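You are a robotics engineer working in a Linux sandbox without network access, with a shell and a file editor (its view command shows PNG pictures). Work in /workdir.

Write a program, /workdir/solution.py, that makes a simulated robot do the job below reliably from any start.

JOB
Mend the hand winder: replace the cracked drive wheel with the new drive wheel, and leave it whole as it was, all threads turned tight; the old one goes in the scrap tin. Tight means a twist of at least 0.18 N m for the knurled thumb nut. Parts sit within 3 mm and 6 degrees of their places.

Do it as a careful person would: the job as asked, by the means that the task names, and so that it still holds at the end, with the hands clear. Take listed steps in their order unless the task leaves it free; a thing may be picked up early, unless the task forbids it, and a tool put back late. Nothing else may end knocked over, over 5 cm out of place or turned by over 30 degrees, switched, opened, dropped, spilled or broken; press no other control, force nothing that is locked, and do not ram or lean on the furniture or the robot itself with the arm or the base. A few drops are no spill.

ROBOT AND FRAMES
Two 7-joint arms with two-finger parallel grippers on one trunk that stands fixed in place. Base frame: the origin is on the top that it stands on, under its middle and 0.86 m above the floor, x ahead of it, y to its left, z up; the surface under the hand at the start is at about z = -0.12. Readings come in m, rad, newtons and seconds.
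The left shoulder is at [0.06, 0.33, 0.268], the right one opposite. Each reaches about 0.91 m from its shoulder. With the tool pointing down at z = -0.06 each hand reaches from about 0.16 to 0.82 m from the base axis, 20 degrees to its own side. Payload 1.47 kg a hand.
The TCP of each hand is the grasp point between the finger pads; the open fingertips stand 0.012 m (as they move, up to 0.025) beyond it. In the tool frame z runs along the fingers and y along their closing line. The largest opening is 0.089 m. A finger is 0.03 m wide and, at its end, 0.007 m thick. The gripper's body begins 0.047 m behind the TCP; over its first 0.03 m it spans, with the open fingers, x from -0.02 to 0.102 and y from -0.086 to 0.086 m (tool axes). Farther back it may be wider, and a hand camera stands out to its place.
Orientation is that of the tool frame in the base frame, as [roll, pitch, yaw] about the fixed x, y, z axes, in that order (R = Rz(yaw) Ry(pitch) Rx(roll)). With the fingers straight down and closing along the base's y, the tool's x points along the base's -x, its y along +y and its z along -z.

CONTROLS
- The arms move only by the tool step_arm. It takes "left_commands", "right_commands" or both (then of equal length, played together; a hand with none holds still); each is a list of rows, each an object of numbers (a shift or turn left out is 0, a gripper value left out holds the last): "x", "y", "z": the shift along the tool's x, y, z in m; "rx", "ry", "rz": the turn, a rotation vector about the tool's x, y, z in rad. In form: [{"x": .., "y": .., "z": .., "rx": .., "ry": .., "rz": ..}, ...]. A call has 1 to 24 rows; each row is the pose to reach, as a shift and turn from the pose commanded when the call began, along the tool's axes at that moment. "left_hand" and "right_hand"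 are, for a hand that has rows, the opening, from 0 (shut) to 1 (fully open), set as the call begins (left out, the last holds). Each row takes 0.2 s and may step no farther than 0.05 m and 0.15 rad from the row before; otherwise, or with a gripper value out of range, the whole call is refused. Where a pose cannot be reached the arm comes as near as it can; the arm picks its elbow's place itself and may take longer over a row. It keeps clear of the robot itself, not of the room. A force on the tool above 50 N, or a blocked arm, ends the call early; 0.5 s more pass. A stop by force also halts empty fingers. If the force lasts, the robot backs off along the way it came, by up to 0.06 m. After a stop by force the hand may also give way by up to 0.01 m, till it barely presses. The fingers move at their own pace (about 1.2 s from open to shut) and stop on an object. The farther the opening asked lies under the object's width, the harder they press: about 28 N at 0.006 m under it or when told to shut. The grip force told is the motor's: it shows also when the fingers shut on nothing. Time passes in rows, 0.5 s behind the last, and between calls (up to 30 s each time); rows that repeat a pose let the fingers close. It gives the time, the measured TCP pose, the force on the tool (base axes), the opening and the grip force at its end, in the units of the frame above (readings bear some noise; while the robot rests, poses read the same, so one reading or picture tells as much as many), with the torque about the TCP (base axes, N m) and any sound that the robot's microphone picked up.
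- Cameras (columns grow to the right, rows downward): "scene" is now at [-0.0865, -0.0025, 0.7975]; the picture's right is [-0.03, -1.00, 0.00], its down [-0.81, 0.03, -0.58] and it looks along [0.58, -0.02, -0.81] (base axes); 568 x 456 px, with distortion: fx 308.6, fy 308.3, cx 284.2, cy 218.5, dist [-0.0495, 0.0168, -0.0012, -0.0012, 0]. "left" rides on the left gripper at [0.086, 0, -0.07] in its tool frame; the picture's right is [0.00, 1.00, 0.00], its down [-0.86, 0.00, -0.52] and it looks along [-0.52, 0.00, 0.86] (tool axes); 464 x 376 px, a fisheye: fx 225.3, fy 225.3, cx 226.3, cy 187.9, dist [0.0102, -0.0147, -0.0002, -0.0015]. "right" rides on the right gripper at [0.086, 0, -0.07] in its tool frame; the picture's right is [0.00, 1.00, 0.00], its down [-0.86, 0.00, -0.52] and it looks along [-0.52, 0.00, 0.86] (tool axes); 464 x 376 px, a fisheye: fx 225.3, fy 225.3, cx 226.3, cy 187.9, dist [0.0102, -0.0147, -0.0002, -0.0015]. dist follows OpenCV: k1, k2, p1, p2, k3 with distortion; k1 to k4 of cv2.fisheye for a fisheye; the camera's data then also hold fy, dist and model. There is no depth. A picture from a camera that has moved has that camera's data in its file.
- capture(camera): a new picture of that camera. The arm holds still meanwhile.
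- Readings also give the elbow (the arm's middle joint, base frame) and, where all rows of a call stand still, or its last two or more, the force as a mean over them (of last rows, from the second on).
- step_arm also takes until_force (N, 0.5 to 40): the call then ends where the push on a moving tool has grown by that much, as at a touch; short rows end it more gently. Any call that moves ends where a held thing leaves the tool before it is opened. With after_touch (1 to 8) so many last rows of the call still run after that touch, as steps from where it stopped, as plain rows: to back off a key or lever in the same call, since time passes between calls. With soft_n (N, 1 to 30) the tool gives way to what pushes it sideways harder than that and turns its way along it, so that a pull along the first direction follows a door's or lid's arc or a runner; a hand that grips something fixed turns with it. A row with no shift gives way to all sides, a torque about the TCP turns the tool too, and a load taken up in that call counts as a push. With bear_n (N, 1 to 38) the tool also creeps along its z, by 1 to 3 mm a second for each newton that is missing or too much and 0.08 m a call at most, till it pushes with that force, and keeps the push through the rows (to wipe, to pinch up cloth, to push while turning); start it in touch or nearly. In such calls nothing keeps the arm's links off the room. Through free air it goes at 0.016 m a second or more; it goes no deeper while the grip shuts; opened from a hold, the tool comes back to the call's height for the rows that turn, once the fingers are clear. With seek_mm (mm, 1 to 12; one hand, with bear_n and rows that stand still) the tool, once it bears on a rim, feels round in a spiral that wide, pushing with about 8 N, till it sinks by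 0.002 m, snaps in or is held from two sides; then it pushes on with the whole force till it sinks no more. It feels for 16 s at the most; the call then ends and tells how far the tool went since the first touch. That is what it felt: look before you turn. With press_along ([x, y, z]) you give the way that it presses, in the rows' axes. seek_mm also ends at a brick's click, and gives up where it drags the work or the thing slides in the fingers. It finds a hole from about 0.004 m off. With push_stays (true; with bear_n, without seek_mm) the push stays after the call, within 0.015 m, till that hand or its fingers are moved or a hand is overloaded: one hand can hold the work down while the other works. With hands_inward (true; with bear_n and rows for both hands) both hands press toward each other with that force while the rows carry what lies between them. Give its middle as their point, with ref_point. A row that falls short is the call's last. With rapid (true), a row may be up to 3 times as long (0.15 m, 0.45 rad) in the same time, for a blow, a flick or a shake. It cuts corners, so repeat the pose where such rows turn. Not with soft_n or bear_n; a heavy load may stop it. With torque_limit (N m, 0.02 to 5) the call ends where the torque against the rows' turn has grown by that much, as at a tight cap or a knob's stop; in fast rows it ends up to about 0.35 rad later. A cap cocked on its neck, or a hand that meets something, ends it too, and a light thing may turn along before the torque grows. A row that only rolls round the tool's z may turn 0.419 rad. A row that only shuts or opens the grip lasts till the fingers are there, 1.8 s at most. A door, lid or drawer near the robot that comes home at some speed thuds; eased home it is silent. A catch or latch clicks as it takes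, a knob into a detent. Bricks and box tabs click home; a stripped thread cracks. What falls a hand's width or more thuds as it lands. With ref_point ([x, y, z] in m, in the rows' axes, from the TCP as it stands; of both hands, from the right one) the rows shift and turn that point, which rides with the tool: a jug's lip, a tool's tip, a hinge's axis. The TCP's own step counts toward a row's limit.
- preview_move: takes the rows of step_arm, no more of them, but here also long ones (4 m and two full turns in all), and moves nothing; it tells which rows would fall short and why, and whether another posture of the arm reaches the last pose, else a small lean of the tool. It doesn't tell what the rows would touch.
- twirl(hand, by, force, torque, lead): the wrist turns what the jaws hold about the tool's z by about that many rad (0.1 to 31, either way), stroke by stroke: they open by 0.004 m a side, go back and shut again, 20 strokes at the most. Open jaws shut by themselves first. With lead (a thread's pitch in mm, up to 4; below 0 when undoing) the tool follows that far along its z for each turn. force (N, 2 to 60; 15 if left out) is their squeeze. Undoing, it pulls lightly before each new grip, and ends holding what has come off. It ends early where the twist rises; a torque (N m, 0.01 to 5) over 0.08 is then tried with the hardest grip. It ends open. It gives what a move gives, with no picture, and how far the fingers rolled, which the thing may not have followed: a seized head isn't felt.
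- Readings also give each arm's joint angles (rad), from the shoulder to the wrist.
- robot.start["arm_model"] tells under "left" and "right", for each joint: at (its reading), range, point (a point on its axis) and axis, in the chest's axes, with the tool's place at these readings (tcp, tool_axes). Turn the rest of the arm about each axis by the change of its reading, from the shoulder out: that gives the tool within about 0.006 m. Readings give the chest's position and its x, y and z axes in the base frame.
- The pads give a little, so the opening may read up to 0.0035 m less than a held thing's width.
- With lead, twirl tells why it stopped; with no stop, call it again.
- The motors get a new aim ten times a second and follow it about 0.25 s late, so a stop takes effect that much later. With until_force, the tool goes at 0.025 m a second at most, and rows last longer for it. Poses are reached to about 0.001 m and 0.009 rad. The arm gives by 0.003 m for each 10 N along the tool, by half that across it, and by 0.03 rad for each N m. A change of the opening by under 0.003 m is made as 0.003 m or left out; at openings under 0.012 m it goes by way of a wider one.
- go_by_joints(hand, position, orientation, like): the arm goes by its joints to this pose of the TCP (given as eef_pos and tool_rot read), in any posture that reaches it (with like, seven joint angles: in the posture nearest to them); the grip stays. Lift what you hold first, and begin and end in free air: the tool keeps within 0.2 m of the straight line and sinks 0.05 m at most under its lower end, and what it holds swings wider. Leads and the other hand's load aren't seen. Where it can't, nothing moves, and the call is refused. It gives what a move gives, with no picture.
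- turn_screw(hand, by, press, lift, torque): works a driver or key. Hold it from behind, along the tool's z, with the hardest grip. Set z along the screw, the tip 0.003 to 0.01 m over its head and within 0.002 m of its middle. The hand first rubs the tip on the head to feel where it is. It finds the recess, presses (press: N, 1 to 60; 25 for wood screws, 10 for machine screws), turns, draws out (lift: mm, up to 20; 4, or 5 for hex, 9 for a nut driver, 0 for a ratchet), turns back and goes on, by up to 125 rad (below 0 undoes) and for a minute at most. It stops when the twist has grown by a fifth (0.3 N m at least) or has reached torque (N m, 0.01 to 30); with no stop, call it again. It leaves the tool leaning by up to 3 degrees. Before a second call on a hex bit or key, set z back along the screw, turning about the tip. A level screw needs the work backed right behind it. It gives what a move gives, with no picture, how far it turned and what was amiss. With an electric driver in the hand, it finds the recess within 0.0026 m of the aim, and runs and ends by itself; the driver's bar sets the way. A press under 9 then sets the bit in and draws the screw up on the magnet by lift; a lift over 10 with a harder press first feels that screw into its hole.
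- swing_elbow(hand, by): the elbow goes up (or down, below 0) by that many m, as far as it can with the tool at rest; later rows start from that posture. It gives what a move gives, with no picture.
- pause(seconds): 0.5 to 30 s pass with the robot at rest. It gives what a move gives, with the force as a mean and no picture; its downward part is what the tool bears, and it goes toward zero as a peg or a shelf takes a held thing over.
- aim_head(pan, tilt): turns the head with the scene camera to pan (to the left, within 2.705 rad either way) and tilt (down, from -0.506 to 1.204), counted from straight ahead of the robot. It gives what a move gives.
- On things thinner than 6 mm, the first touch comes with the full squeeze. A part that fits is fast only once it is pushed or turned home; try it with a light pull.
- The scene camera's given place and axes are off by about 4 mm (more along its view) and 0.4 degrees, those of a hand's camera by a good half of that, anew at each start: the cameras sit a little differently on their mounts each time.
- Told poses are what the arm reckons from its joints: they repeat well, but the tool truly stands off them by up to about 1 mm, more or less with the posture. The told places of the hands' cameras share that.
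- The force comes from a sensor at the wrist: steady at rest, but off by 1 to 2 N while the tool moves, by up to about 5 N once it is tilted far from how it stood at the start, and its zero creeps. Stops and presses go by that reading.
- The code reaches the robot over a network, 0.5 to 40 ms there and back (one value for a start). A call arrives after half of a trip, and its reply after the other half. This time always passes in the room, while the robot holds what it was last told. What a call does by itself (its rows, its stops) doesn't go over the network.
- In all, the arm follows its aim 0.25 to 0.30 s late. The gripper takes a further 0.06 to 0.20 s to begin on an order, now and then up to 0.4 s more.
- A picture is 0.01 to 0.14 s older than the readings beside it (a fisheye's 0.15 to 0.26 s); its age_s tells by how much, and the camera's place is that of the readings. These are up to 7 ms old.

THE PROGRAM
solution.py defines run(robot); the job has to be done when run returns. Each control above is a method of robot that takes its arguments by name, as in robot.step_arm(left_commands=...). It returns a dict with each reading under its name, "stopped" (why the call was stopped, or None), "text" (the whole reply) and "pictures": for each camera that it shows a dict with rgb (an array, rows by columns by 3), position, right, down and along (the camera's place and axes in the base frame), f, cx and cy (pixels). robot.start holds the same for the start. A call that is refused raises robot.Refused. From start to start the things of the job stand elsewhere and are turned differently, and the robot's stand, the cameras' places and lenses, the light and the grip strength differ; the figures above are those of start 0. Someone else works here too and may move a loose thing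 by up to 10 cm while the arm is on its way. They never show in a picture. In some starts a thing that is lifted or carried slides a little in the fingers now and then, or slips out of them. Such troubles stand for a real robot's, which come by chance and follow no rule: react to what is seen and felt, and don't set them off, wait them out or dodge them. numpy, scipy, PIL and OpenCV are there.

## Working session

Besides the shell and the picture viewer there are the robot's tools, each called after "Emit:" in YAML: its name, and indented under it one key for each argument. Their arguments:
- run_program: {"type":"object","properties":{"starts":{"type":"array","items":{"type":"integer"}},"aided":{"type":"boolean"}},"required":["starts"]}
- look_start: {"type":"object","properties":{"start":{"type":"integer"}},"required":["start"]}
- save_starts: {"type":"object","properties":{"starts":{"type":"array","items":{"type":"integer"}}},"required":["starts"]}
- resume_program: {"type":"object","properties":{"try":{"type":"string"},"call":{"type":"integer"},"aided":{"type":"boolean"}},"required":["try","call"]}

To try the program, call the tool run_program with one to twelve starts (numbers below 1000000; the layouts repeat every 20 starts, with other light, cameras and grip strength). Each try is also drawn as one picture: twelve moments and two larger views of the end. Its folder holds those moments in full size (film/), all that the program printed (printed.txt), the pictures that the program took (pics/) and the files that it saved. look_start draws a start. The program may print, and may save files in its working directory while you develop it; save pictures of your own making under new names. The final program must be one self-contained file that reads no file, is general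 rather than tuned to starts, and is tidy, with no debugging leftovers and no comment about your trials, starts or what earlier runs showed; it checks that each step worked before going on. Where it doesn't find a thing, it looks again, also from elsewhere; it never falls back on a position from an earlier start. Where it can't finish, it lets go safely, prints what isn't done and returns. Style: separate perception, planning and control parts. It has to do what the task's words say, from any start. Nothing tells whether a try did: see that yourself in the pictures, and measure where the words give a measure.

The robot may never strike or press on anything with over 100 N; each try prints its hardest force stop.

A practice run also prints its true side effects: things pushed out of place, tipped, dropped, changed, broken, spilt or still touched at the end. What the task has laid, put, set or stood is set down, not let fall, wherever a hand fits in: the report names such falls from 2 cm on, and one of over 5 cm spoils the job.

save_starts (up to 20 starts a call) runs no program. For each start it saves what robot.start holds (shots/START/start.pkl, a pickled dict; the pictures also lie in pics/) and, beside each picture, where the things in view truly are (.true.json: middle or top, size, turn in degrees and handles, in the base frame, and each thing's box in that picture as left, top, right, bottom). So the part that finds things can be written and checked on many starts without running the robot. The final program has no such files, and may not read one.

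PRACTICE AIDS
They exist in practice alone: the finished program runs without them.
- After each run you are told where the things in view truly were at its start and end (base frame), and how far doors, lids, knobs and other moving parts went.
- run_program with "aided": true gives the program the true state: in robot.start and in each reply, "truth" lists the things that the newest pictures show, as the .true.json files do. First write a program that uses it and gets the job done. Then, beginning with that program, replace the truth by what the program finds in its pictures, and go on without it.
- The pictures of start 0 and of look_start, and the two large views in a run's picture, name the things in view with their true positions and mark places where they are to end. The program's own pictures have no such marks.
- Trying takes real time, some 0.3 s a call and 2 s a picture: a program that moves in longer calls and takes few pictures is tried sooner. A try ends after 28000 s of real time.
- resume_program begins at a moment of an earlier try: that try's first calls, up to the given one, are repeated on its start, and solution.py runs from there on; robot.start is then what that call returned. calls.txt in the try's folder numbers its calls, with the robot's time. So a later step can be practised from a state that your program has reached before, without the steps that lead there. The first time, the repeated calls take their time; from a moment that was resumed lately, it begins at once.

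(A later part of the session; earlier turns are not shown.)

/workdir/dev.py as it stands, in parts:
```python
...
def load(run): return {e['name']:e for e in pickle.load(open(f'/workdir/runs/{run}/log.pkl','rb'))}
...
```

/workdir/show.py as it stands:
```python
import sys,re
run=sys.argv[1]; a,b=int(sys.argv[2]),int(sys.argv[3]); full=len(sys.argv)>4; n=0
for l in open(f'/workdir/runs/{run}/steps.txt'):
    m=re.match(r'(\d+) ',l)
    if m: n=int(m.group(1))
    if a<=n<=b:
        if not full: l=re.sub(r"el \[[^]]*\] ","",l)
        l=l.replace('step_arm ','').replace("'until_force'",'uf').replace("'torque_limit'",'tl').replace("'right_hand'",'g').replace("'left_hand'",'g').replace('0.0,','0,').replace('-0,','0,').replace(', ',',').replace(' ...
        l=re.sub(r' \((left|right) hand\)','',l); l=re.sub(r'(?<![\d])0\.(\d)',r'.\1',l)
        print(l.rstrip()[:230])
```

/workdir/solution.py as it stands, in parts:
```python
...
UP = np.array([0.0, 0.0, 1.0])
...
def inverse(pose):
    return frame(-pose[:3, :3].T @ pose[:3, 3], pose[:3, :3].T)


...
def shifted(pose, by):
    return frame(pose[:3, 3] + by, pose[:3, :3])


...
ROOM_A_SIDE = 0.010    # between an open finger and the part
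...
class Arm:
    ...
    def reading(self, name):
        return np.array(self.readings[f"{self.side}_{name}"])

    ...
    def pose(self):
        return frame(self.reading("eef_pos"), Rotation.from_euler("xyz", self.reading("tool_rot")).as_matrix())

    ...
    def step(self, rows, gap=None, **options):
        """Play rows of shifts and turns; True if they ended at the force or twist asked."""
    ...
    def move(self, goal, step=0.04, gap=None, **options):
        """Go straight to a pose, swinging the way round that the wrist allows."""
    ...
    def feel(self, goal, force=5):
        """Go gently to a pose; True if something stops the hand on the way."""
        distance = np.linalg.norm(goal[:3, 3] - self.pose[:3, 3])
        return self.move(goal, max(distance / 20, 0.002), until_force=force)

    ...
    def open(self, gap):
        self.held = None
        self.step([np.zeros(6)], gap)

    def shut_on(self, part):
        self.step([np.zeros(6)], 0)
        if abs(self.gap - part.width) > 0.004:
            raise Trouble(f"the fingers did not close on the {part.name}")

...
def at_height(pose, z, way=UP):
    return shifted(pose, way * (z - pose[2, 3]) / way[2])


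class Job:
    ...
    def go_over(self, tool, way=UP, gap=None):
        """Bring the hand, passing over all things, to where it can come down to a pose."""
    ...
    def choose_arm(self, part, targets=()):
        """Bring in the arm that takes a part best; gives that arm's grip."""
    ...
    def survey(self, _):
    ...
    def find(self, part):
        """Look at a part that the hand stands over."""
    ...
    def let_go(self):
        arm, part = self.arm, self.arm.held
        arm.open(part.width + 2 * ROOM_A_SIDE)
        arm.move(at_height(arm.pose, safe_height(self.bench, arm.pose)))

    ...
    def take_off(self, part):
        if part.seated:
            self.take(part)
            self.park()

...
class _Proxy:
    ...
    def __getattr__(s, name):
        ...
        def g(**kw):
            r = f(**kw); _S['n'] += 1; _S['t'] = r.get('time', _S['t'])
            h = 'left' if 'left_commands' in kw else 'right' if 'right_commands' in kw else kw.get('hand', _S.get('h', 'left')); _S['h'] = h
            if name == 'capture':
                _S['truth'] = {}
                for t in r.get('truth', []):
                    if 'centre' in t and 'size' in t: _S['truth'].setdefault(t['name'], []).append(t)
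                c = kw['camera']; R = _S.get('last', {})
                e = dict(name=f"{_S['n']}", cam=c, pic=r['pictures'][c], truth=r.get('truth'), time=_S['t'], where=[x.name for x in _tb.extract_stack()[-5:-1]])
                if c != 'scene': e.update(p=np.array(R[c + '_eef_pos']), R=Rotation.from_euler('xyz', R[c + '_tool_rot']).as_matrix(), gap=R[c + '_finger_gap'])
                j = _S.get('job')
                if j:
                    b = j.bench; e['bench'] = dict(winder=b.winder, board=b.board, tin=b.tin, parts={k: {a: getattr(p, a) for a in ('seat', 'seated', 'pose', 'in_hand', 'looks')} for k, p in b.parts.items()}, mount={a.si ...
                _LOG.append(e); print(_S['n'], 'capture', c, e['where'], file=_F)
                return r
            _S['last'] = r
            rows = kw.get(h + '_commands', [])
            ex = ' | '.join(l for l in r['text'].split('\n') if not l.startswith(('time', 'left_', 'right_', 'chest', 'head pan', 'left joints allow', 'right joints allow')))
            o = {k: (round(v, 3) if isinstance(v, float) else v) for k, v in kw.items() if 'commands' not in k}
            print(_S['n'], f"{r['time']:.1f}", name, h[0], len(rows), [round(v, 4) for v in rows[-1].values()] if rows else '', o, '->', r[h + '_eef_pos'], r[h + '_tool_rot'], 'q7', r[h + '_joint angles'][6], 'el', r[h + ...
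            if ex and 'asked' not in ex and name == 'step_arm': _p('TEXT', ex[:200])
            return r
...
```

```bash
cd /workdir && ls -la --time-style=full-iso runs/014_start13 runs/014_start0 runs/015_start0 runs/013_start0 | grep -v "^total" | cut -c30-; for s in 0 6 13 14; do echo == $s; grep -B1 "see_slide" runs/014_start$s/steps.txt | grep see_held | cut -c13-120 | head -14; done; python show.py 015_start0 0 2000 | grep twirl | cut -c1-330
```

```text
4096 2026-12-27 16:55:37.264519870 +0000 .
4096 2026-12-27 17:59:42.788347172 +0000 ..
 125 1970-01-01 00:00:00.000000000 +0000 calls.txt
4096 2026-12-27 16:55:37.236519871 +0000 film
3997 1970-01-01 00:00:00.000000000 +0000 film.png
   5 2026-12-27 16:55:28.942200776 +0000 log.pkl
4096 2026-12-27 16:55:28.913397462 +0000 pics
1288 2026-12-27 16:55:28.942200776 +0000 printed.txt
0292 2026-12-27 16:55:13.566580059 +0000 solution.py
1307 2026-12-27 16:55:28.936520244 +0000 steps.txt


 4096 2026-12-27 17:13:48.592470860 +0000 .
 4096 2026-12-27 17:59:42.788347172 +0000 ..
 4401 1970-01-01 00:00:00.000000000 +0000 calls.txt
 4096 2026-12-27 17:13:48.544470862 +0000 film
53135 1970-01-01 00:00:00.000000000 +0000 film.png
93160 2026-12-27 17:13:14.584472387 +0000 log.pkl
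 4096 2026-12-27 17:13:14.514751006 +0000 pics
 1442 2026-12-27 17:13:14.560472388 +0000 printed.txt
70200 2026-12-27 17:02:09.638493699 +0000 solution.py
46963 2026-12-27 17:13:14.560472388 +0000 steps.txt


 4096 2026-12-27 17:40:52.196397946 +0000 .
 4096 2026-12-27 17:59:42.788347172 +0000 ..
18325 1970-01-01 00:00:00.000000000 +0000 calls.txt
 4096 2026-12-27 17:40:52.052397952 +0000 film
43678 1970-01-01 00:00:00.000000000 +0000 film.png
57686 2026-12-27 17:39:59.516400311 +0000 log.pkl
 4096 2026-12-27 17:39:49.860578911 +0000 pics
  449 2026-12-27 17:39:59.469678516 +0000 printed.txt
70200 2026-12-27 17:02:06.631170366 +0000 solution.py
87539 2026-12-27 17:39:59.469678516 +0000 steps.txt


 4096 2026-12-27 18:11:34.672315202 +0000 .
 4096 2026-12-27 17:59:42.788347172 +0000 ..
 3127 1970-01-01 00:00:00.000000000 +0000 calls.txt
 4096 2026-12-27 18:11:34.652315203 +0000 film
16054 1970-01-01 00:00:00.000000000 +0000 film.png
94974 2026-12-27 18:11:16.564316015 +0000 log.pkl
 4096 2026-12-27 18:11:16.518195788 +0000 pics
 3180 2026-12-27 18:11:16.528316017 +0000 printed.txt
72223 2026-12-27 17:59:41.979910281 +0000 solution.py
28109 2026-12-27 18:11:16.528316017 +0000 steps.txt
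== 0
('winding core', ([-0.5, -0.2, 0.6], [3.0, -0.7, -0.7]), 'err [-1.1, -0.9, -0.1] yaw -89.9/90.0 tilt 0/0') c
('hand crank', ([-0.8, 1.0, -0.1], [2.2, 0.3, -0.2]), 'err [-1.2, -0.3, -1.0] yaw -179.9/0.0 tilt 0/0') cpu 
('thumb nut by the crank', ([0.7, 0.3, -0.6], [0.5, -1.4, 0.2]), 'err [-0.6, -0.8, 0.7] yaw 179.4/-129.0 til
('bridge plate', None, '') cpu 0.0
('bridge plate', None, '') cpu 0.0
('bridge plate', None, '') cpu 0.0
('bridge plate', None, '') cpu 0.0
== 6
('winding core', ([-0.5, -0.4, 0.6], [2.5, -2.1, 0.0]), 'err [0.3, 0.9, 0.5] yaw 89.7/-90.0 tilt 1/0') cpu 0
('hand crank', ([-0.4, 0.1, -0.4], [2.8, 1.7, 4.3]), 'err [0.3, 0.1, 0.4] yaw 179.6/0.0 tilt 0/0') cpu 0.0
('thumb nut by the crank', ([0.5, -0.1, 0.1], [-0.9, -1.0, -0.7]), 'err [-0.5, -0.5, 1.6] yaw 89.9/-25.0 til
('thumb nut by the core', ([0.5, -0.1, -0.1], [-0.2, -1.2, -0.1]), 'err [-0.5, -0.5, 1.2] yaw 89.3/131.0 til
('bridge plate', ([-0.1, 0.1, -0.0], [2.3, -2.0, 1.8]), 'err [-0.9, 0.2, 0.4] yaw -179.9/0.0 tilt 1/0') cpu 
('cracked drive wheel', ([-0.6, 0.4, -0.0], [1.1, -2.1, 0.1]), 'err [0.6, -0.2, 2.5] yaw -179.2/1.0 tilt 0/0
('new drive wheel', ([0.5, -0.1, -0.5], [-0.1, 1.4, 0.0]), 'err [-0.6, -0.5, 1.3] yaw 15.1/-178.0 tilt 0/0')
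('bridge plate', ([-0.1, -0.1, -0.2], [-0.6, -3.3, 1.0]), 'err [-0.1, 0.5, 0.6] yaw 89.6/-90.0 tilt 0/0') cp
('thumb nut by the crank', ([0.1, -0.7, -0.3], [-0.2, -0.4, 0.1]), 'err [-0.1, 0.3, 1.1] yaw -90.2/156.0 til
('thumb nut by the crank', ([0.2, -0.7, -0.8], [-0.2, -1.0, 0.1]), 'err [-0.5, 1.0, 1.4] yaw -90.2/156.0 til
('thumb nut by the crank', ([0.2, -0.8, -1.0], [-0.0, -1.2, 0.3]), 'err [-0.3, 0.3, 1.9] yaw -90.2/156.0 til
('thumb nut by the crank', ([0.2, 0.3, 0.2], [-0.1, -0.2, -0.2]), 'err [-0.6, 0.4, 2.2] yaw -90.1/156.0 tilt
('thumb nut by the crank', ([-0.1, 0.3, 0.2], [-0.2, 0.7, -0.3]), 'err [-0.6, 0.8, 1.2] yaw -90.4/156.0 tilt
('thumb nut by the crank', ([-0.0, 0.2, -0.0], [-0.2, 0.1, -0.2]), 'err [-0.1, 0.7, 2.1] yaw -90.2/156.0 til
== 13
('winding core', ([-0.2, 0.0, -0.0], [-5.4, -0.1, 2.4]), 'err [-1.6, 0.7, -0.5] yaw 89.9/-90.0 tilt 1/1') cp
('hand crank', ([0.0, -0.3, 0.1], [-1.0, 0.4, -2.7]), 'err [-2.0, 0.4, -0.6] yaw -179.8/0.0 tilt 0/0') cpu 0
('thumb nut by the crank', ([0.3, -0.2, -0.9], [0.3, -0.9, 0.4]), 'err [-1.2, 1.2, -0.1] yaw -179.5/66.0 til
('thumb nut by the core', ([0.2, 0.3, 0.3], [0.5, -0.6, 0.4]), 'err [-1.5, 0.1, -0.4] yaw 90.3/129.0 tilt 0/
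('bridge plate', ([0.3, -0.3, -0.2], [-4.8, -4.3, -0.2]), 'err [-1.5, -0.6, -0.1] yaw -179.5/0.0 tilt 0/0') 
('cracked drive wheel', ([-0.4, -0.3, -0.2], [-0.1, -1.1, 0.2]), 'err [-1.0, 0.5, -0.5] yaw -179.7/0.0 tilt 
('new drive wheel', ([0.1, 0.5, -0.0], [-0.9, 1.1, 0.3]), 'err [-1.3, 0.4, -1.0] yaw -89.9/108.0 tilt 0/0') 
('bridge plate', ([-0.2, 0.7, -0.3], [-1.4, 0.0, 0.4]), 'err [-1.2, 0.5, -0.7] yaw 90.2/-90.0 tilt 0/1') cpu
('thumb nut by the crank', ([1.2, -0.2, -0.1], [-0.3, -1.9, -0.2]), 'err [-1.3, 0.6, 0.0] yaw -60.0/-175.0 t
('thumb nut by the core', ([0.5, -0.3, -0.5], [-0.5, -0.7, -0.3]), 'err [-0.3, 0.7, -0.2] yaw -104.3/-65.0 t
('thumb nut by the core', ([0.8, -0.1, 0.1], [0.1, -1.4, 0.0]), 'err [-1.2, 1.1, -0.4] yaw 59.9/-160.0 tilt 
('thumb nut by the core', ([0.5, -0.1, 0.0], [-0.1, -0.6, -0.1]), 'err [-1.5, 0.7, -0.9] yaw 59.9/-160.0 til
('thumb nut by the core', ([0.8, -0.1, 0.0], [-0.2, -1.2, -0.2]), 'err [-2.0, 0.8, -0.4] yaw 59.9/-160.0 til
('thumb nut by the core', ([0.8, 0.1, -0.1], [-0.2, -1.3, -0.2]), 'err [-1.8, 1.0, -0.5] yaw 59.6/-161.0 til
== 14
('winding core', ([-0.5, 1.6, -0.5], [-11.2, 0.3, 2.1]), 'err [-0.8, -0.5, 1.2] yaw 179.7/0.0 tilt 0/0') cpu
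('hand crank', ([0.0, 0.1, -0.1], [0.9, 0.5, -7.3]), 'err [-0.6, -0.2, 0.5] yaw -89.4/91.0 tilt 0/0') cpu 0.
('thumb nut by the crank', ([1.3, 0.4, -2.2], [0.2, -3.2, -0.2]), 'err [-0.9, -0.7, 1.1] yaw -179.9/-140.0 t
('thumb nut by the core', ([0.4, -0.3, 0.2], [-0.0, -0.6, 0.1]), 'err [-0.4, 0.2, 1.2] yaw -89.7/45.0 tilt 0
('bridge plate', ([-0.5, 1.5, -0.3], [-1.1, -4.0, 0.6]), 'err [-1.3, -0.4, 0.3] yaw 179.8/0.0 tilt 1/0') cpu
('cracked drive wheel', ([0.1, -0.2, -0.4], [-9.5, -0.7, 0.4]), 'err [-1.4, -0.1, 2.3] yaw -90.1/90.0 tilt 1
('cracked drive wheel', ([-0.8, 1.4, -0.1], [-1.3, -0.4, 0.3]), 'err [-0.5, -0.9, 2.1] yaw -178.9/2.0 tilt 1
('new drive wheel', ([0.4, 0.5, 0.2], [-1.3, -0.7, -0.4]), 'err [-0.4, 0.1, -0.7] yaw -179.6/-151.0 tilt 0/0
('bridge plate', ([0.5, -1.1, -0.1], [0.1, -3.0, -0.1]), 'err [-0.4, -1.1, 0.6] yaw -90.1/90.0 tilt 0/0') cp
('thumb nut by the crank', ([1.6, -1.6, 0.1], [-0.2, -2.3, 0.2]), 'err [-0.7, -0.2, 0.8] yaw -60.3/-20.0 til
('thumb nut by the crank', ([2.3, -1.1, -1.9], [-0.3, -4.1, -0.0]), 'err [-0.6, -1.5, 0.2] yaw 30.0/-123.0 t
('thumb nut by the crank', ([0.8, 0.1, -0.7], [-0.2, -2.0, -0.2]), 'err [-1.8, 0.1, 0.6] yaw 29.3/-124.0 til
('thumb nut by the crank', ([0.6, -0.0, -0.3], [0.6, -1.2, 0.5]), 'err [-1.2, -0.3, 1.2] yaw 29.3/-124.0 til
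('thumb nut by the crank', ([0.2, 0.1, -0.5], [0.2, -0.6, 0.1]), 'err [-0.4, -0.8, 0.9] yaw 29.8/-123.0 tilt
125 158.7 twirl r 0  {'hand': 'right','by': 6,'torque': .25,'lead': 1} -> [.5678,-.0099,-.0387] [-3.14,.002,1.197] q7 -.653 F [.3,.1,.3] T [-.01,.03,.01] gap .0384 fingers rolled: 1.065 | strokes: 2 | stopped: the twist at the wri
126 capture right ['run','_run','twirl','truth']
145 186.1 twirl r 0  {'hand': 'right','by': 6,'torque': .3,'lead': 1,'force': 30} -> [.5676,-.0099,-.0389] [-3.142,0,.402] q7 .077 F [.4,0,.0] T [0,.06,.0] gap .0384 fingers rolled: 2.845 | strokes: 3 | stopped: the twist at the w
146 capture right ['run','_run','twirl','truth']
147 198.7 twirl r 0  {'hand': 'right','by': 1,'torque': .3,'lead': 1,'force': 30} -> [.5675,-.0102,-.0388] [-3.141,-.002,.3] q7 .168 F [.4,.1,-.2] T [-.02,.07,.0] gap .0384 fingers rolled: .017 | strokes: 2 | stopped: the twist at
148 capture right ['run','_run','twirl','truth']
149 274.1 twirl r 0  {'hand': 'right','by': -31,'lead': -1,'force': 30} -> [.5679,-.0099,-.0365] [3.14,.007,-2.485] q7 -2.796 F [.2,.2,-.1] T [-.03,.03,.0] gap .0384 fingers rolled: -16.074 | strokes: 7
150 capture right ['run','_run','twirl','truth']
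151 349.3 twirl r 0  {'hand': 'right','by': -15,'lead': -1,'force': 30} -> [.5673,-.0098,-.0336] [-3.141,-.007,3.082] q7 -2.138 F [.1,.2,.2] T [-.03,.01,.0] gap .0384 fingers rolled: -14.992 | strokes: 6
152 capture right ['run','_run','twirl','truth']
157 424.2 twirl r 0  {'hand': 'right','by': 31,'lead': 1,'force': 30,'torque': .25} -> [.5676,-.0097,-.0388] [3.14,.012,-2.342] q7 2.588 F [.2,.4,.1] T [-.05,.01,.0] gap .038 fingers rolled: 21.118 | strokes: 7
158 capture right ['run','_run','twirl','truth']
159 474.3 twirl r 0  {'hand': 'right','by': 15,'lead': 1,'force': 30,'torque': .25} -> [.5675,-.0097,-.0389] [-3.14,.007,-2.082] q7 2.365 F [0,-.3,.0] T [.05,-.01,.01] gap .0384 fingers rolled: 9.268 | strokes: 5 | stopped: the tw
160 capture right ['run','_run','twirl','truth']
```

```bash
cd /workdir && grep -h "heard" runs/01[2-4]*/steps.txt | grep -v "^##" | sed -e 's/el \[[^]]*\] //' | cut -c1-260 | head -20; python show.py 014_start13 850 905 | grep -v "^##" | cut -c1-200 | tail -42
```

```text
68 111.4 step_arm r 9 [0.0001, 0.0, -0.018, 0.0, 0.0, 0.0] {'until_force': 15} -> [0.5666, -0.1292, -0.0205] [3.14, -0.004, 1.569] q7 -1.162 F [0.5, 0.2, -0.2] T [-0.03, 0.07, 0.01] gap 0.0541 heard: pop
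68 119.4 step_arm l 9 [0.0, -0.0, -0.018, 0.0, 0.0, 0.0] {'until_force': 15} -> [0.3307, 0.1287, 0.099] [-3.14, -0.002, -1.573] q7 -1.035 F [0.5, -0.2, -0.1] T [0.04, 0.08, 0.01] gap 0.0541 heard: pop
72 117.8 step_arm r 9 [-0.0, 0.0, -0.018, 0.0, 0.0, 0.0] {'until_force': 15} -> [0.5667, -0.129, -0.0198] [3.141, 0.0, 1.567] q7 -1.096 F [0.0, 0.2, -0.5] T [-0.03, 0.0, 0.0] gap 0.054 heard: pop
70 114.5 step_arm l 9 [-0.0, 0.0, -0.018, 0.0, 0.0, 0.0] {'until_force': 15} -> [0.3321, 0.1291, 0.1015] [3.141, -0.002, -1.573] q7 -1.021 F [0.1, -0.1, -0.3] T [0.01, 0.01, 0.01] gap 0.054 heard: pop
861 1284.8 l 14 [-.0001,.0008,0,.0013,-.005,1.9457] -> [.2813,.1466,.1137] [3.138,.005,-1.747] q7 -.941 F [.5,1.1,-.4] T [-.17,.07,.01] gap .0541
862 1285.8 l 2 [-.032,-.0427,.0003,.0016,.0054,-.1544] -> [.3291,.1709,.113] [3.136,-.007,-1.592] q7 -.937 F [.4,1.1,-.5] T [-.16,.04,.01] gap .0541
863 1286.7 l 1 [0,0,0,0,0,.0] -> [.3287,.1707,.1129] [3.136,-.005,-1.594] q7 -.935 F [.1,1.2,-.6] T [-.18,0,.0] gap .0541
864 capture left ['g','put_on','peek','look']
865 1288.2 l 2 [.0407,-.0017,-.0003,.0053,-.0042,.0037] -> [.3289,.1294,.1135] [-3.138,-.003,-1.6] q7 -.873 F [.2,1.2,-.8] T [-.18,.02,.01] gap .0541
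866 1289.8 l 5 [-.0006,-.0005,.0098,-.0038,-.0022,-.0023] {uf: 5} -> [.3294,.1303,.1041] [-3.14,.004,-1.599] q7 -.874 F [.4,1.1,-.7] T [-.16,.05,.01] gap .0541
867 1290.8 l 2 [.0004,-.0001,.0039,-.0018,.0048,-.0013] {uf: 5} -> [.3295,.1304,.1001] [3.136,-.007,-1.592] q7 -.887 F [.5,1.2,-.5] T [-.18,.07,.01] gap .0541
868 1291.8 l 2 [.0004,0,.0029,.0053,-.0062,.0057] {uf: 5} -> [.3298,.1294,.0974] [-3.142,.003,-1.599] q7 -.878 F [.5,.8,-.8] T [-.11,.07,.01] gap .0541
869 1294.7 l 11 [-.0005,.0003,.0217,.0002,.0038,-.0013] {uf: 9} -> [.3301,.1298,.0816] [-3.141,.003,-1.6] q7 -.89 F [-.2,1.6,1.0] T [-.14,.08,.01] gap .0541 row 11: TOUCH; ,as far along as the tool go
870 1295.9 l 1 [0,0,0,0,0,.0] {g: .833} -> [.3301,.1298,.0815] [-3.141,.003,-1.6] q7 -.89 F [.4,1.0,-.3] T [-.15,.05,.01] gap .0739
871 1296.9 l 2 [-.0002,0,-.0508,0,0,.0] -> [.3293,.1299,.1321] [-3.136,0,-1.599] q7 -.867 F [.5,1.1,-.5] T [-.16,.05,.01] gap .0739
872 1297.7 l 1 [0,0,0,0,0,.0] -> [.3293,.1299,.1322] [-3.138,0,-1.599] q7 -.869 F [.6,1.2,-.5] T [-.18,.08,.0] gap .0739
873 capture left ['run','g','put_on','look']
874 1301.2 l 6 [.216,.0411,.0007,-.0026,-.0001,-.0302] {g: .552} -> [.2829,-.0844,.132] [-3.138,0,-1.567] q7 -.487 F [.6,1.3,-.3] T [-.2,.09,.01] gap .0488
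875 1302.8 l 1 [0,0,0,0,0,.0] -> [.282,-.0847,.1307] [-3.138,0,-1.565] q7 -.483 F [.7,1.0,-.2] T [-.16,.09,.01] gap .0488
876 capture left ['put_on','take','find','look']
877 1303.8 l 1 [0,.0001,0,-.0026,0,.0041] -> [.2822,-.0847,.1308] [3.136,-.002,-1.574] q7 -.503 F [.5,1.1,-.6] T [-.17,.07,.01] gap .0488
878 1308.7 l 21 [-.0001,-.0001,.0692,.0066,-.002,-.0049] {uf: 5} -> [.2824,-.0846,.0622] [-3.138,.002,-1.566] q7 -.478 F [.8,1.0,-.4] T [-.15,.1,.01] gap .0488
879 1310.1 l 4 [.0001,.0005,.0066,-.0026,.002,.0031] {uf: 5} -> [.2814,-.0854,.0555] [-3.138,.002,-1.574] q7 -.483 F [.5,.7,-.2] T [-.11,.06,.01] gap .0488
880 1311.5 l 1 [0,0,0,0,0,.0] {g: .0} -> [.2815,-.0853,.0556] [-3.138,.002,-1.574] q7 -.482 F [.8,.9,.2] T [-.13,.02,.01] gap .0288
881 1312.3 l 1 [0,0,0,0,0,.0] -> [.2815,-.0853,.0556] [-3.138,.002,-1.574] q7 -.482 F [.9,.8,.2] T [-.12,.02,.01] gap .0288
882 capture left ['g','put_on','take','look']
883 1315.4 l 12 [0,-.0001,-.023,0,0,.0] {uf: 15} -> [.2813,-.0848,.0784] [-3.138,.002,-1.574] q7 -.483 F [.5,1.0,-.7] T [-.15,.07,.01] gap .0288
884 1316.6 l 2 [-.0002,-.0003,-.0772,0,0,-.0] -> [.2817,-.0847,.1562] [-3.14,.002,-1.574] q7 -.49 F [.7,.8,-.5] T [-.13,.09,.01] gap .0288
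885 1318.2 l 5 [-.1944,-.0468,.001,.001,0,.015] -> [.3286,.1097,.1549] [-3.14,-.002,-1.585] q7 -.82 F [.6,.8,-.4] T [-.11,.08,.01] gap .0288
886 1319.0 l 1 [0,0,0,0,0,.0] -> [.3287,.1097,.1548] [-3.14,0,-1.585] q7 -.82 F [.5,1.2,-.3] T [-.18,.06,.01] gap .0288
887 capture left ['g','put_on','peek','look']
888 1320.5 l 1 [.0386,-.0004,-.0006,.0011,-.0023,.0049] -> [.3281,.0706,.1553] [-3.135,.003,-1.594] q7 -.771 F [.5,1.2,-.7] T [-.19,.08,.0] gap .0288
889 1323.3 l 11 [-.0004,-.0003,.022,-.0039,.0007,-.0042] {uf: 5} -> [.3286,.0719,.1334] [3.14,0,-1.585] q7 -.78 F [.7,.7,-.5] T [-.1,.09,.01] gap .0288
890 1324.3 l 2 [.0008,0,.0036,.0043,-.0023,.0049] {uf: 5} -> [.3289,.0704,.13] [-3.133,.004,-1.594] q7 -.777 F [.3,1.1,-.4] T [-.17,.03,.0] gap .0288
891 1325.4 l 2 [-.0007,.0004,.0032,-.0059,.0017,-.0042] {uf: 5} -> [.3284,.0714,.1264] [3.142,0,-1.593] q7 -.789 F [.4,1.2,-.4] T [-.18,.04,.0] gap .0288
892 1328.8 l 14 [.0003,-.0001,.0261,.0023,-.0023,-.0031] {uf: 9} -> [.3288,.0709,.1056] [3.141,.002,-1.585] q7 -.789 F [.2,1.2,.7] T [-.13,.07,.01] gap .0288 row 14: TOUCH; ,as far along as the tool g
893 1330.1 l 1 [0,0,0,0,0,.0] {g: .552} -> [.3288,.0709,.1055] [3.141,.002,-1.585] q7 -.789 F [.3,.6,.0] T [-.09,.04,.01] gap .0493
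894 1331.1 l 2 [-.0001,0,-.0501,0,0,.0] -> [.3289,.0712,.1558] [-3.14,.005,-1.585] q7 -.771 F [.7,1.5,-.1] T [-.22,.09,.0] gap .0493
895 1331.9 l 1 [0,0,0,0,0,.0] -> [.3287,.0712,.1553] [-3.142,.007,-1.585] q7 -.771 F [.4,1.1,-.4] T [-.17,.05,.0] gap .0493
896 capture left ['run','g','put_on','look']
897 1333.4 l 2 [-.0646,.0252,.0004,-.0007,0,-.0951] -> [.3035,.1358,.1553] [-3.142,.003,-1.493] q7 -.728 F [.7,.7,-.4] T [-.09,.08,.01] gap .0493
898 1335.2 l 6 [-.0003,-.001,-.0001,-.0008,.003,-.8221] -> [.3054,.1368,.1552] [-3.136,-.002,-.663] q7 .024 F [.2,1.1,-.3] T [-.17,.02,-.01] gap .0493
899 1336.2 l 2 [-.0594,-.0352,-.0001,-.0055,-.0024,-.133] -> [.28,.2007,.1555] [3.135,0,-.53] q7 .059 F [.1,1.1,-.3] T [-.16,.01,.0] gap .0493
900 1338.1 l 6 [0,.0014,-.2115,0,0,.0] {g: 1.0} -> [.2809,.1998,.3674] [3.134,-.002,-.534] q7 .054 F [.3,1.0,-.3] T [-.15,.04,.0] gap .0888
901 1340.4 l 8 [-.0744,-.2815,-.0019,.0079,.0001,-.534] -> [.3592,.4802,.3681] [-3.135,.002,-.005] q7 -.12 F [.6,1.0,-.5] T [-.15,.08,.0] gap .0888
902 1341.7 swing_elbow l 0  {'hand': 'left','by': .2} -> [.3605,.4798,.368] [-3.133,.001,.002] q7 -.309 F [.7,1.0,-.6] T [-.15,.09,.0] gap .0888 left hand out of reach,approached as far as the arm can
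```

```bash
cd /workdir && grep -il "pop\|click" runs/*/printed.txt runs/*/steps.txt 2>/dev/null; grep -h -i -B2 -A2 "pop\|click" runs/00[2-9]*/printed.txt runs/01[01]*/printed.txt | cut -c1-260 | head -60; ls v | head -50
```

```text
runs/014_start0/printed.txt
runs/014_start13/printed.txt
runs/014_start14/printed.txt
runs/014_start6/printed.txt
runs/014_start0/steps.txt
runs/014_start13/steps.txt
runs/014_start14/steps.txt
runs/014_start6/steps.txt
a.png
b.png
ba.pkl
c.png
lay0.pkl
lay1.pkl
lay10.pkl
lay11.pkl
lay12.pkl
lay13.pkl
lay14.pkl
lay15.pkl
lay16.pkl
lay17.pkl
lay18.pkl
lay19.pkl
lay2.pkl
lay3.pkl
lay4.pkl
lay5.pkl
lay6.pkl
lay7.pkl
lay8.pkl
lay9.pkl
m_scene0.png
m_scene1.png
```

```bash
cd /workdir && for r in runs/00[2-9]* runs/01[01]*; do echo "== $r $(wc -l < $r/printed.txt)"; grep -i "crank" $r/printed.txt | head -3 | cut -c1-200; done; grep -n -i "crank" exp*.py | cut -c1-200 | head -20; tail -5 runs/014_start13/printed.txt; ls runs/014_start13/film; ls start0/pics
```

```text
== runs/002_start2 15
== runs/003_start2 22
== runs/004_start2 14
== runs/005_start2 42
      hand crank [0.382, 0.129, 0.193] -90.0 0
      hand crank [0.27, 0.239, 0.027] -90.0 0
== runs/006_start2 25
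== runs/007_start2 24
== runs/008_start2 38
== runs/009_start2 38
== runs/010_start2 50
== runs/011_start2 82
      hand crank [0.383, 0.128, 0.114] -90.0 0
crank 0 0 p=[0.3821, 0.1292, 0.0978] F=[0.0, 0.0, 0.3] STOP
crank 0 1 p=[0.3822, 0.1306, 0.0978] F=[0.7, 0.1, 0.3] STOP
exp3.py:27:    L.go([0.382,0.129,0.20],R); r=L.cap('k3'); tr(r,'crank','base','fly')
exp3.py:28:    show('crank_u',-0.02)
exp3.py:30:    L.go([0.382,0.10,0.15],R,grip=1); r=L.cap('bare'); tr(r,'crank','base','core')
exp8.py:27:    L.go([0.27,0.24,0.15],grip=0.85);L.cap('a6'); L.go([0.27,0.24,0.033]); L.grip(0); L.go([0.27,0.24,0.13]); L.go([0.382,0.129,0.12]); r=L.cap('a7');tr(r,'crank')
exp8.py:29:    tol(L,'crank',c,0.103,0.090,offs)
exp8.py:31:    r=L.cap('a8'); tr(r,'crank','base')
exp8.py:36:    r=L.cap('a11'); tr(r,'crank','base','core')
[843 1259s] TROUBLE the fingers met something on their way to the hand crank
Trouble as I tried to put on the hand crank: the fingers met something on their way to the hand crank
[843 1259s] recover 
The winder is mended.
[902 1342s] end
00_0s.png
01_43s.png
02_79s.png
03_133s.png
04_212s.png
05_330s.png
06_465s.png
07_642s.png
08_791s.png
09_976s.png
10_1141s.png
11_1342s.png
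000_left.json
000_left.png
000_right.json
000_right.png
000_scene.json
000_scene.png
```

View /workdir/start0/pics/000_scene.png

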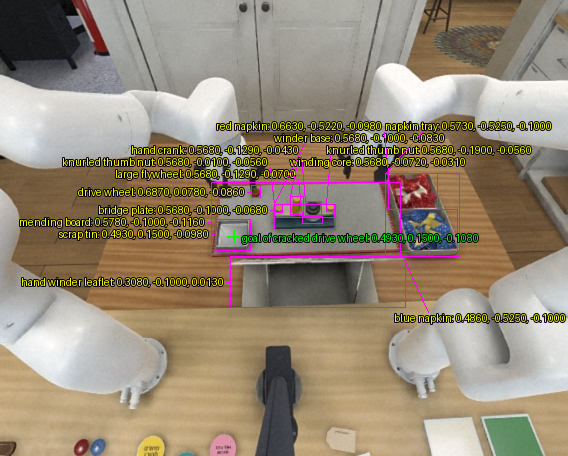

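```bash
cd /workdir && cat > exp10.py <<'EOF'

def _run(robot):
    job = Job(robot); b = job.bench
    job.survey(None)
    core, crank = b.parts['core'], b.parts['crank']
    def grab(part):
        grip = job.choose_arm(part); arm = job.arm
        job.go_over(part.pose @ grip, UP, part.width + 2 * ROOM_A_SIDE); job.find(part)
        tool = part.pose @ grip
        arm.move(at_height(tool, arm.pose[2, 3])); arm.feel(shifted(tool, 0.006 * UP)); arm.feel(tool); arm.shut_on(part)
        part.in_hand = inverse(arm.pose) @ part.pose
        return arm
    def creep(arm, dz, n, tag, fmax=30):
        out = []
        for k in range(n):
            try: arm.step([(0, 0, dz, 0, 0, 0), (0, 0, dz, 0, 0, 0), (0, 0, dz, 0, 0, 0)])
            except Trouble as e: out.append(str(e))
            t = arm.readings['text']; F = arm.reading('contact_force')[2]
            out.append(f"{arm.pose[2,3]*1e3:.1f}:{F:.1f}" + (' ' + t[t.index('heard'):].split('\n')[0] if 'heard' in t else ''))
            if abs(F) > fmax: break
        print(tag, ' '.join(out))
    arm = grab(core); creep(arm, -0.001, 6, 'core up'); creep(arm, 0.001, 14, 'core down', 22); creep(arm, -0.001, 14, 'core up'); arm.feel(shifted(arm.pose, -0.02 * UP), 3); job.arm.held = core; job.let_go()
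    job.take_off(core)
    arm = grab(crank)
    creep(arm, -0.0007, 16, 'crank up')
    arm.feel(shifted(arm.pose, -0.02 * UP), 9); print('feel9', arm.pose[2, 3], 'heard' in arm.readings['text'])
    creep(arm, -0.0007, 16, 'crank up')
    creep(arm, 0.0007, 34, 'crank down', 30)
    creep(arm, -0.0007, 30, 'crank up')
    arm.feel(shifted(arm.pose, -0.025 * UP), 3); print('feel3', arm.pose[2, 3], 'heard' in arm.readings['text'])
    arm.open(0.074); arm.shut_on(crank)
    creep(arm, -0.0007, 16, 'crank up')
    arm.feel(shifted(arm.pose, -0.025 * UP), 20); print('feel20', arm.pose[2, 3], 'heard' in arm.readings['text'])
    arm.open(0.074); arm.shut_on(crank)
    creep(arm, -0.0007, 16, 'crank up')
    arm.feel(shifted(arm.pose, -0.025 * UP), 20)
    job.arm.held = crank; job.let_go()
EOF
cat src/[a-y]_*.py exp10.py > solution.py
```

```text
(no output)
```

Emit:
run_program:
  starts: [2]
  aided: true

```text
start 2: the program ran to its end; ended at 337 s after 252 calls; force stops 0; side effects: none; picture: runs/016_start2/film.png
truly, at the start (base frame, m): large flywheel middle [0.382, 0.129, 0.05], turned -90.0 degrees; drive wheel middle [0.33, -0.121, 0.034], turned -56.0 degrees; bridge plate middle [0.382, 0.1, 0.052], turned -90.0 degrees; winding core middle [0.382, 0.072, 0.089], turned -90.0 degrees; knurled thumb nut middle [0.382, 0.19, 0.064], turned -90.0 degrees; knurled thumb nut middle [0.382, 0.01, 0.064], turned -90.0 degrees; hand crank middle [0.382, 0.129, 0.077], turned -90.0 degrees; scrap tin top [0.457, -0.15, 0.012], turned -90.0 degrees; scrap tin middle [0.457, -0.15, 0.022], turned -90.0 degrees; hand winder leaflet middle [0.642, 0.1, 0.133], turned -90.0 degrees; winder base middle [0.382, 0.1, 0.037], turned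 -90.0 degrees; mending board middle [0.372, 0.1, 0.004], turned -90.0 degrees; blue napkin middle [0.464, 0.525, 0.02], its own corners [[0.387, 0.591, 0.004], [0.379, 0.444, 0.006], [0.542, 0.441, 0.004], [0.545, 0.609, 0.022]], 41% lying open; napkin tray middle [0.377, 0.525, 0.02], turned -90.0 degrees; red napkin middle [0.287, 0.522, 0.022], its own corners [[0.207, 0.609, 0.004], [0.227, 0.441, 0.021], [0.373, 0.445, 0.006], [0.367, 0.602, 0.004]], 40% lying open
truly, at the end (base frame, m): large flywheel middle [0.383, 0.129, 0.05], turned -89.0 degrees; drive wheel middle [0.331, -0.121, 0.034], turned -56.0 degrees; bridge plate middle [0.383, 0.1, 0.052], turned -90.0 degrees; winding core middle [0.275, -0.04, 0.039], turned 0.0 degrees; knurled thumb nut middle [0.382, 0.19, 0.064], turned -90.0 degrees; knurled thumb nut middle [0.383, 0.01, 0.064], turned -90.0 degrees; hand crank middle [0.383, 0.129, 0.077], turned -89.0 degrees; cracked drive wheel middle [0.383, 0.071, 0.052], turned -90.0 degrees; scrap tin top [0.458, -0.15, 0.012], turned -90.0 degrees; winder base middle [0.383, 0.1, 0.037], turned -90.0 degrees; mending board middle [0.373, 0.1, 0.004], turned -90.0 degrees; hand winder leaflet middle [0.642, 0.1, 0.133], turned -90.0 degrees; scrap tin middle [0.458, -0.15, 0.022], turned -90.0 degrees; napkin tray middle [0.377, 0.525, 0.02], turned -90.0 degrees; red napkin middle [0.287, 0.522, 0.022], its own corners [[0.207, 0.609, 0.004], [0.227, 0.441, 0.021], [0.373, 0.445, 0.006], [0.367, 0.602, 0.004]], 40% lying open; blue napkin middle [0.464, 0.525, 0.02], its own corners [[0.387, 0.591, 0.004], [0.379, 0.444, 0.006], [0.542, 0.441, 0.004], [0.545, 0.609, 0.022]], 41% lying open
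core up 108.6:0.1 109.5:0.1 110.4:0.0 111.3:-0.1 112.4:-0.2 113.0:-0.2
core down 113.0:-0.1 111.3:-0.3 110.4:-0.1 109.0:0.0 109.0:-0.1 107.5:-0.1 107.5:2.4 107.4:5.4 107.6:8.4 107.6:11.2 107.5:13.6 107.5:16.1 107.4:18.4 107.2:21.7
core up 107.2:18.8 107.2:16.5 107.3:13.2 107.3:11.0 107.3:8.0 107.4:5.1 107.4:2.5 107.9:1.0 108.2:-0.1 109.4:-0.3 110.4:-0.2 111.6:-0.5 112.3:-0.2 113.5:-0.3
[128 189s] TEXT heard: pop
crank up 82.9:0.2 83.2:-0.3 84.1:0.3 85.0:-1.7 85.5:-1.8 86.2:-2.0 87.1:-2.3 88.1:-2.3 88.5:-1.9 88.9:-2.2 89.8:-2.2 90.3:-2.7 90.2:-3.2 92.5:-0.5 heard: pop 93.3:-0.5 94.1:-0.3
feel9 0.0839 False
crank up 84.5:-0.3 85.4:-0.2 85.3:-0.1 86.2:-0.2 87.1:-0.1 88.1:-0.5 88.7:-0.3 88.7:-0.5 89.7:-0.6 90.5:-0.7 91.3:-0.4 92.1:-0.5 92.1:-0.6 92.9:-0.2 94.0:-0.3 94.9:-0.4
[175 244s] TEXT heard: snap
crank down 94.9:-0.5 93.7:-0.6 92.2:-0.4 92.3:-0.5 91.4:-0.3 90.8:-0.4 89.6:-0.4 89.6:-0.3 88.4:-0.3 88.5:-0.4 87.6:-0.6 86.0:-0.3 86.1:-0.3 85.0:-0.5 84.4:-0.5 83.9:0.0 83.8:2.8 83.8:3.0 83.8:6.2 83.7:9.5 83.7:9.6 83.7:13.2 83.6:16.6 83.6:16.2 83.5:18.3 83.2:20.1 83.2:19.9 81.5:18.5 heard: snap 81.2:21.1 81.0:21.6 79.6:20.6 79.4:21.8 78.6:22.0 78.6:21.8
crank up 78.6:21.7 78.6:17.3 78.6:17.2 78.6:13.5 78.6:10.1 78.6:7.4 78.6:7.4 78.6:4.8 78.7:2.6 78.6:2.5 78.7:-1.0 79.2:-2.7 79.6:-3.0 80.0:-3.4 81.4:-3.2 81.4:-2.8 82.5:-2.5 83.4:-2.2 83.8:-2.3 84.1:-2.3 85.2:-1.9 85.6:-1.8 86.4:-2.1 86.4:-4.9 86.4:-7.0 86.4:-10.7 86.4:-10.5 86.5:-13.9 86.7:-16.3 86.7:-16.1
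feel3 0.0786 False
crank up 79.1:-0.2 79.2:-0.1 80.3:-0.1 80.8:-2.0 81.2:-1.7 82.3:-2.0 82.8:-1.9 83.4:-2.0 84.2:-2.1 84.7:-1.9 85.6:-2.0 86.1:-2.0 86.6:-2.0 86.6:-6.4 86.6:-6.8 86.6:-10.6
feel20 0.0787 False
crank up 79.2:0.0 79.2:-0.1 79.8:-0.4 80.3:-2.1 81.1:-2.1 82.1:-2.0 82.5:-2.0 83.1:-1.9 83.8:-2.2 84.9:-2.1 85.5:-2.2 86.4:-2.0 86.5:-3.2 86.6:-7.2 86.6:-7.5 86.6:-10.6
[252 337s] end
```

```bash
cd /workdir && cat > t14.py <<'EOF'
import pickle,sys,numpy as np,cv2
L=pickle.load(open('runs/014_start13/log.pkl','rb'))
for e in L: print(e['name'],e['cam'],e['where'][-3:],e['bench']['held'] if 'bench' in e else '',end=' | ')
EOF
python t14.py | cut -c1-3500
```

```text
6 scene ['survey', '<genexpr>', 'head_view'] [] | 8 scene ['run', 'survey', 'head_view'] [] | 13 left ['survey', 'touch_winder', 'look'] [] | 16 left ['survey', 'touch_winder', 'look'] [] | 26 left ['use', 'calibrate', 'look'] [] | 29 left ['use', 'calibrate', 'look'] [] | 32 left ['use', 'calibrate', 'look'] [] | 35 left ['use', 'calibrate', 'look'] [] | 41 left ['take', 'find', 'look'] [] | 47 left ['take_off', 'take', 'look'] [] | 52 left ['take_off', 'park', 'look'] ['core'] | 58 left ['park', 'find', 'look'] [] | 61 left ['take', 'find', 'look'] [] | 67 left ['take_off', 'take', 'look'] [] | 75 left ['take_off', 'park', 'look'] ['crank'] | 81 left ['park', 'find', 'look'] [] | 86 left ['take', 'find', 'look'] [] | 125 left ['take_off', 'take', 'look'] [] | 132 left ['take_off', 'park', 'look'] ['nut_a'] | 138 left ['park', 'find', 'look'] [] | 143 left ['take', 'find', 'look'] [] | 177 left ['take_off', 'take', 'look'] [] | 184 left ['take_off', 'park', 'look'] ['nut_b'] | 190 left ['park', 'find', 'look'] [] | 193 left ['take', 'find', 'look'] [] | 199 left ['take_off', 'take', 'look'] [] | 206 left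 ['take_off', 'park', 'look'] ['plate'] | 212 left ['park', 'find', 'look'] [] | 217 left ['take', 'find', 'look'] [] | 223 left ['scrap', 'take', 'look'] [] | 230 left ['scrap', 'peek', 'look'] ['old'] | 238 left ['take', 'find', 'look'] [] | 242 left ['take', 'find', 'look'] [] | 248 left ['put_on', 'take', 'look'] [] | 255 left ['put_on', 'peek', 'look'] ['new'] | 264 left ['g', 'put_on', 'look'] [] | 269 left ['take', 'find', 'look'] [] | 275 left ['put_on', 'take', 'look'] [] | 282 left ['put_on', 'peek', 'look'] ['plate'] | 291 left ['g', 'put_on', 'look'] [] | 296 left ['take', 'find', 'look'] [] | 302 left ['put_on', 'take', 'look'] [] | 309 left ['put_on', 'peek', 'look'] ['nut_a'] | 405 left ['g', 'put_on', 'look'] [] | 410 left ['take', 'find', 'look'] [] | 416 left ['put_on', 'take', 'look'] [] | 423 left ['put_on', 'peek', 'look'] ['nut_b'] | 607 left ['take', 'find', 'look'] [] | 610 left ['take', 'find', 'look'] [] | 649 left ['put_on', 'take', 'look'] [] | 655 left ['put_on', 'peek', 'look'] ['nut_b'] | 663 left ['g', 'insert', 'look'] ['nut_b'] | 670 left ['g', 'insert', 'look'] ['nut_b'] | 677 left ['g', 'insert', 'look'] ['nut_b'] | 835 left ['g', 'put_on', 'look'] [] | 840 left ['take', 'find', 'look'] [] | 848 left ['take', 'find', 'look'] [] | 851 left ['take', 'find', 'look'] [] | 857 left ['put_on', 'take', 'look'] [] | 864 left ['put_on', 'peek', 'look'] ['crank'] | 873 left ['g', 'put_on', 'look'] [] | 876 left ['take', 'find', 'look'] [] | 882 left ['put_on', 'take', 'look'] [] | 887 left ['put_on', 'peek', 'look'] ['core'] | 896 left ['g', 'put_on', 'look'] [] | 
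```

```bash
cd /workdir && cat > pv.py <<'EOF'
# pv.py RUN name[:x0,y0,w] ... -> v/a.png
import pickle,sys,numpy as np,cv2
L={e['name']:e for e in pickle.load(open(f'runs/{sys.argv[1]}/log.pkl','rb'))}
ims=[]
for a in sys.argv[2:]:
    n,*c=a.split(':'); im=L[n]['pic']['rgb']
    if c:
        x,y,w=map(int,c[0].split(',')); im=im[y:y+w*3//4,x:x+w]
    im=cv2.resize(im,(600,450),interpolation=cv2.INTER_CUBIC).copy(); cv2.putText(im,n,(5,20),0,0.7,(255,255,0),2); ims.append(im)
c=3 if len(ims)>4 else 2 if len(ims)>1 else 1
while len(ims)%c: ims.append(np.zeros_like(ims[0]))
cv2.imwrite('v/a.png',np.vstack([np.hstack(ims[i:i+c]) for i in range(0,len(ims),c)])[...,::-1])
EOF
python pv.py 014_start13 217:110,90,240 264:110,90,240 255:110,90,240 864:110,70,240 873:110,70,240 887:110,70,240
```

```text
(no output)
```

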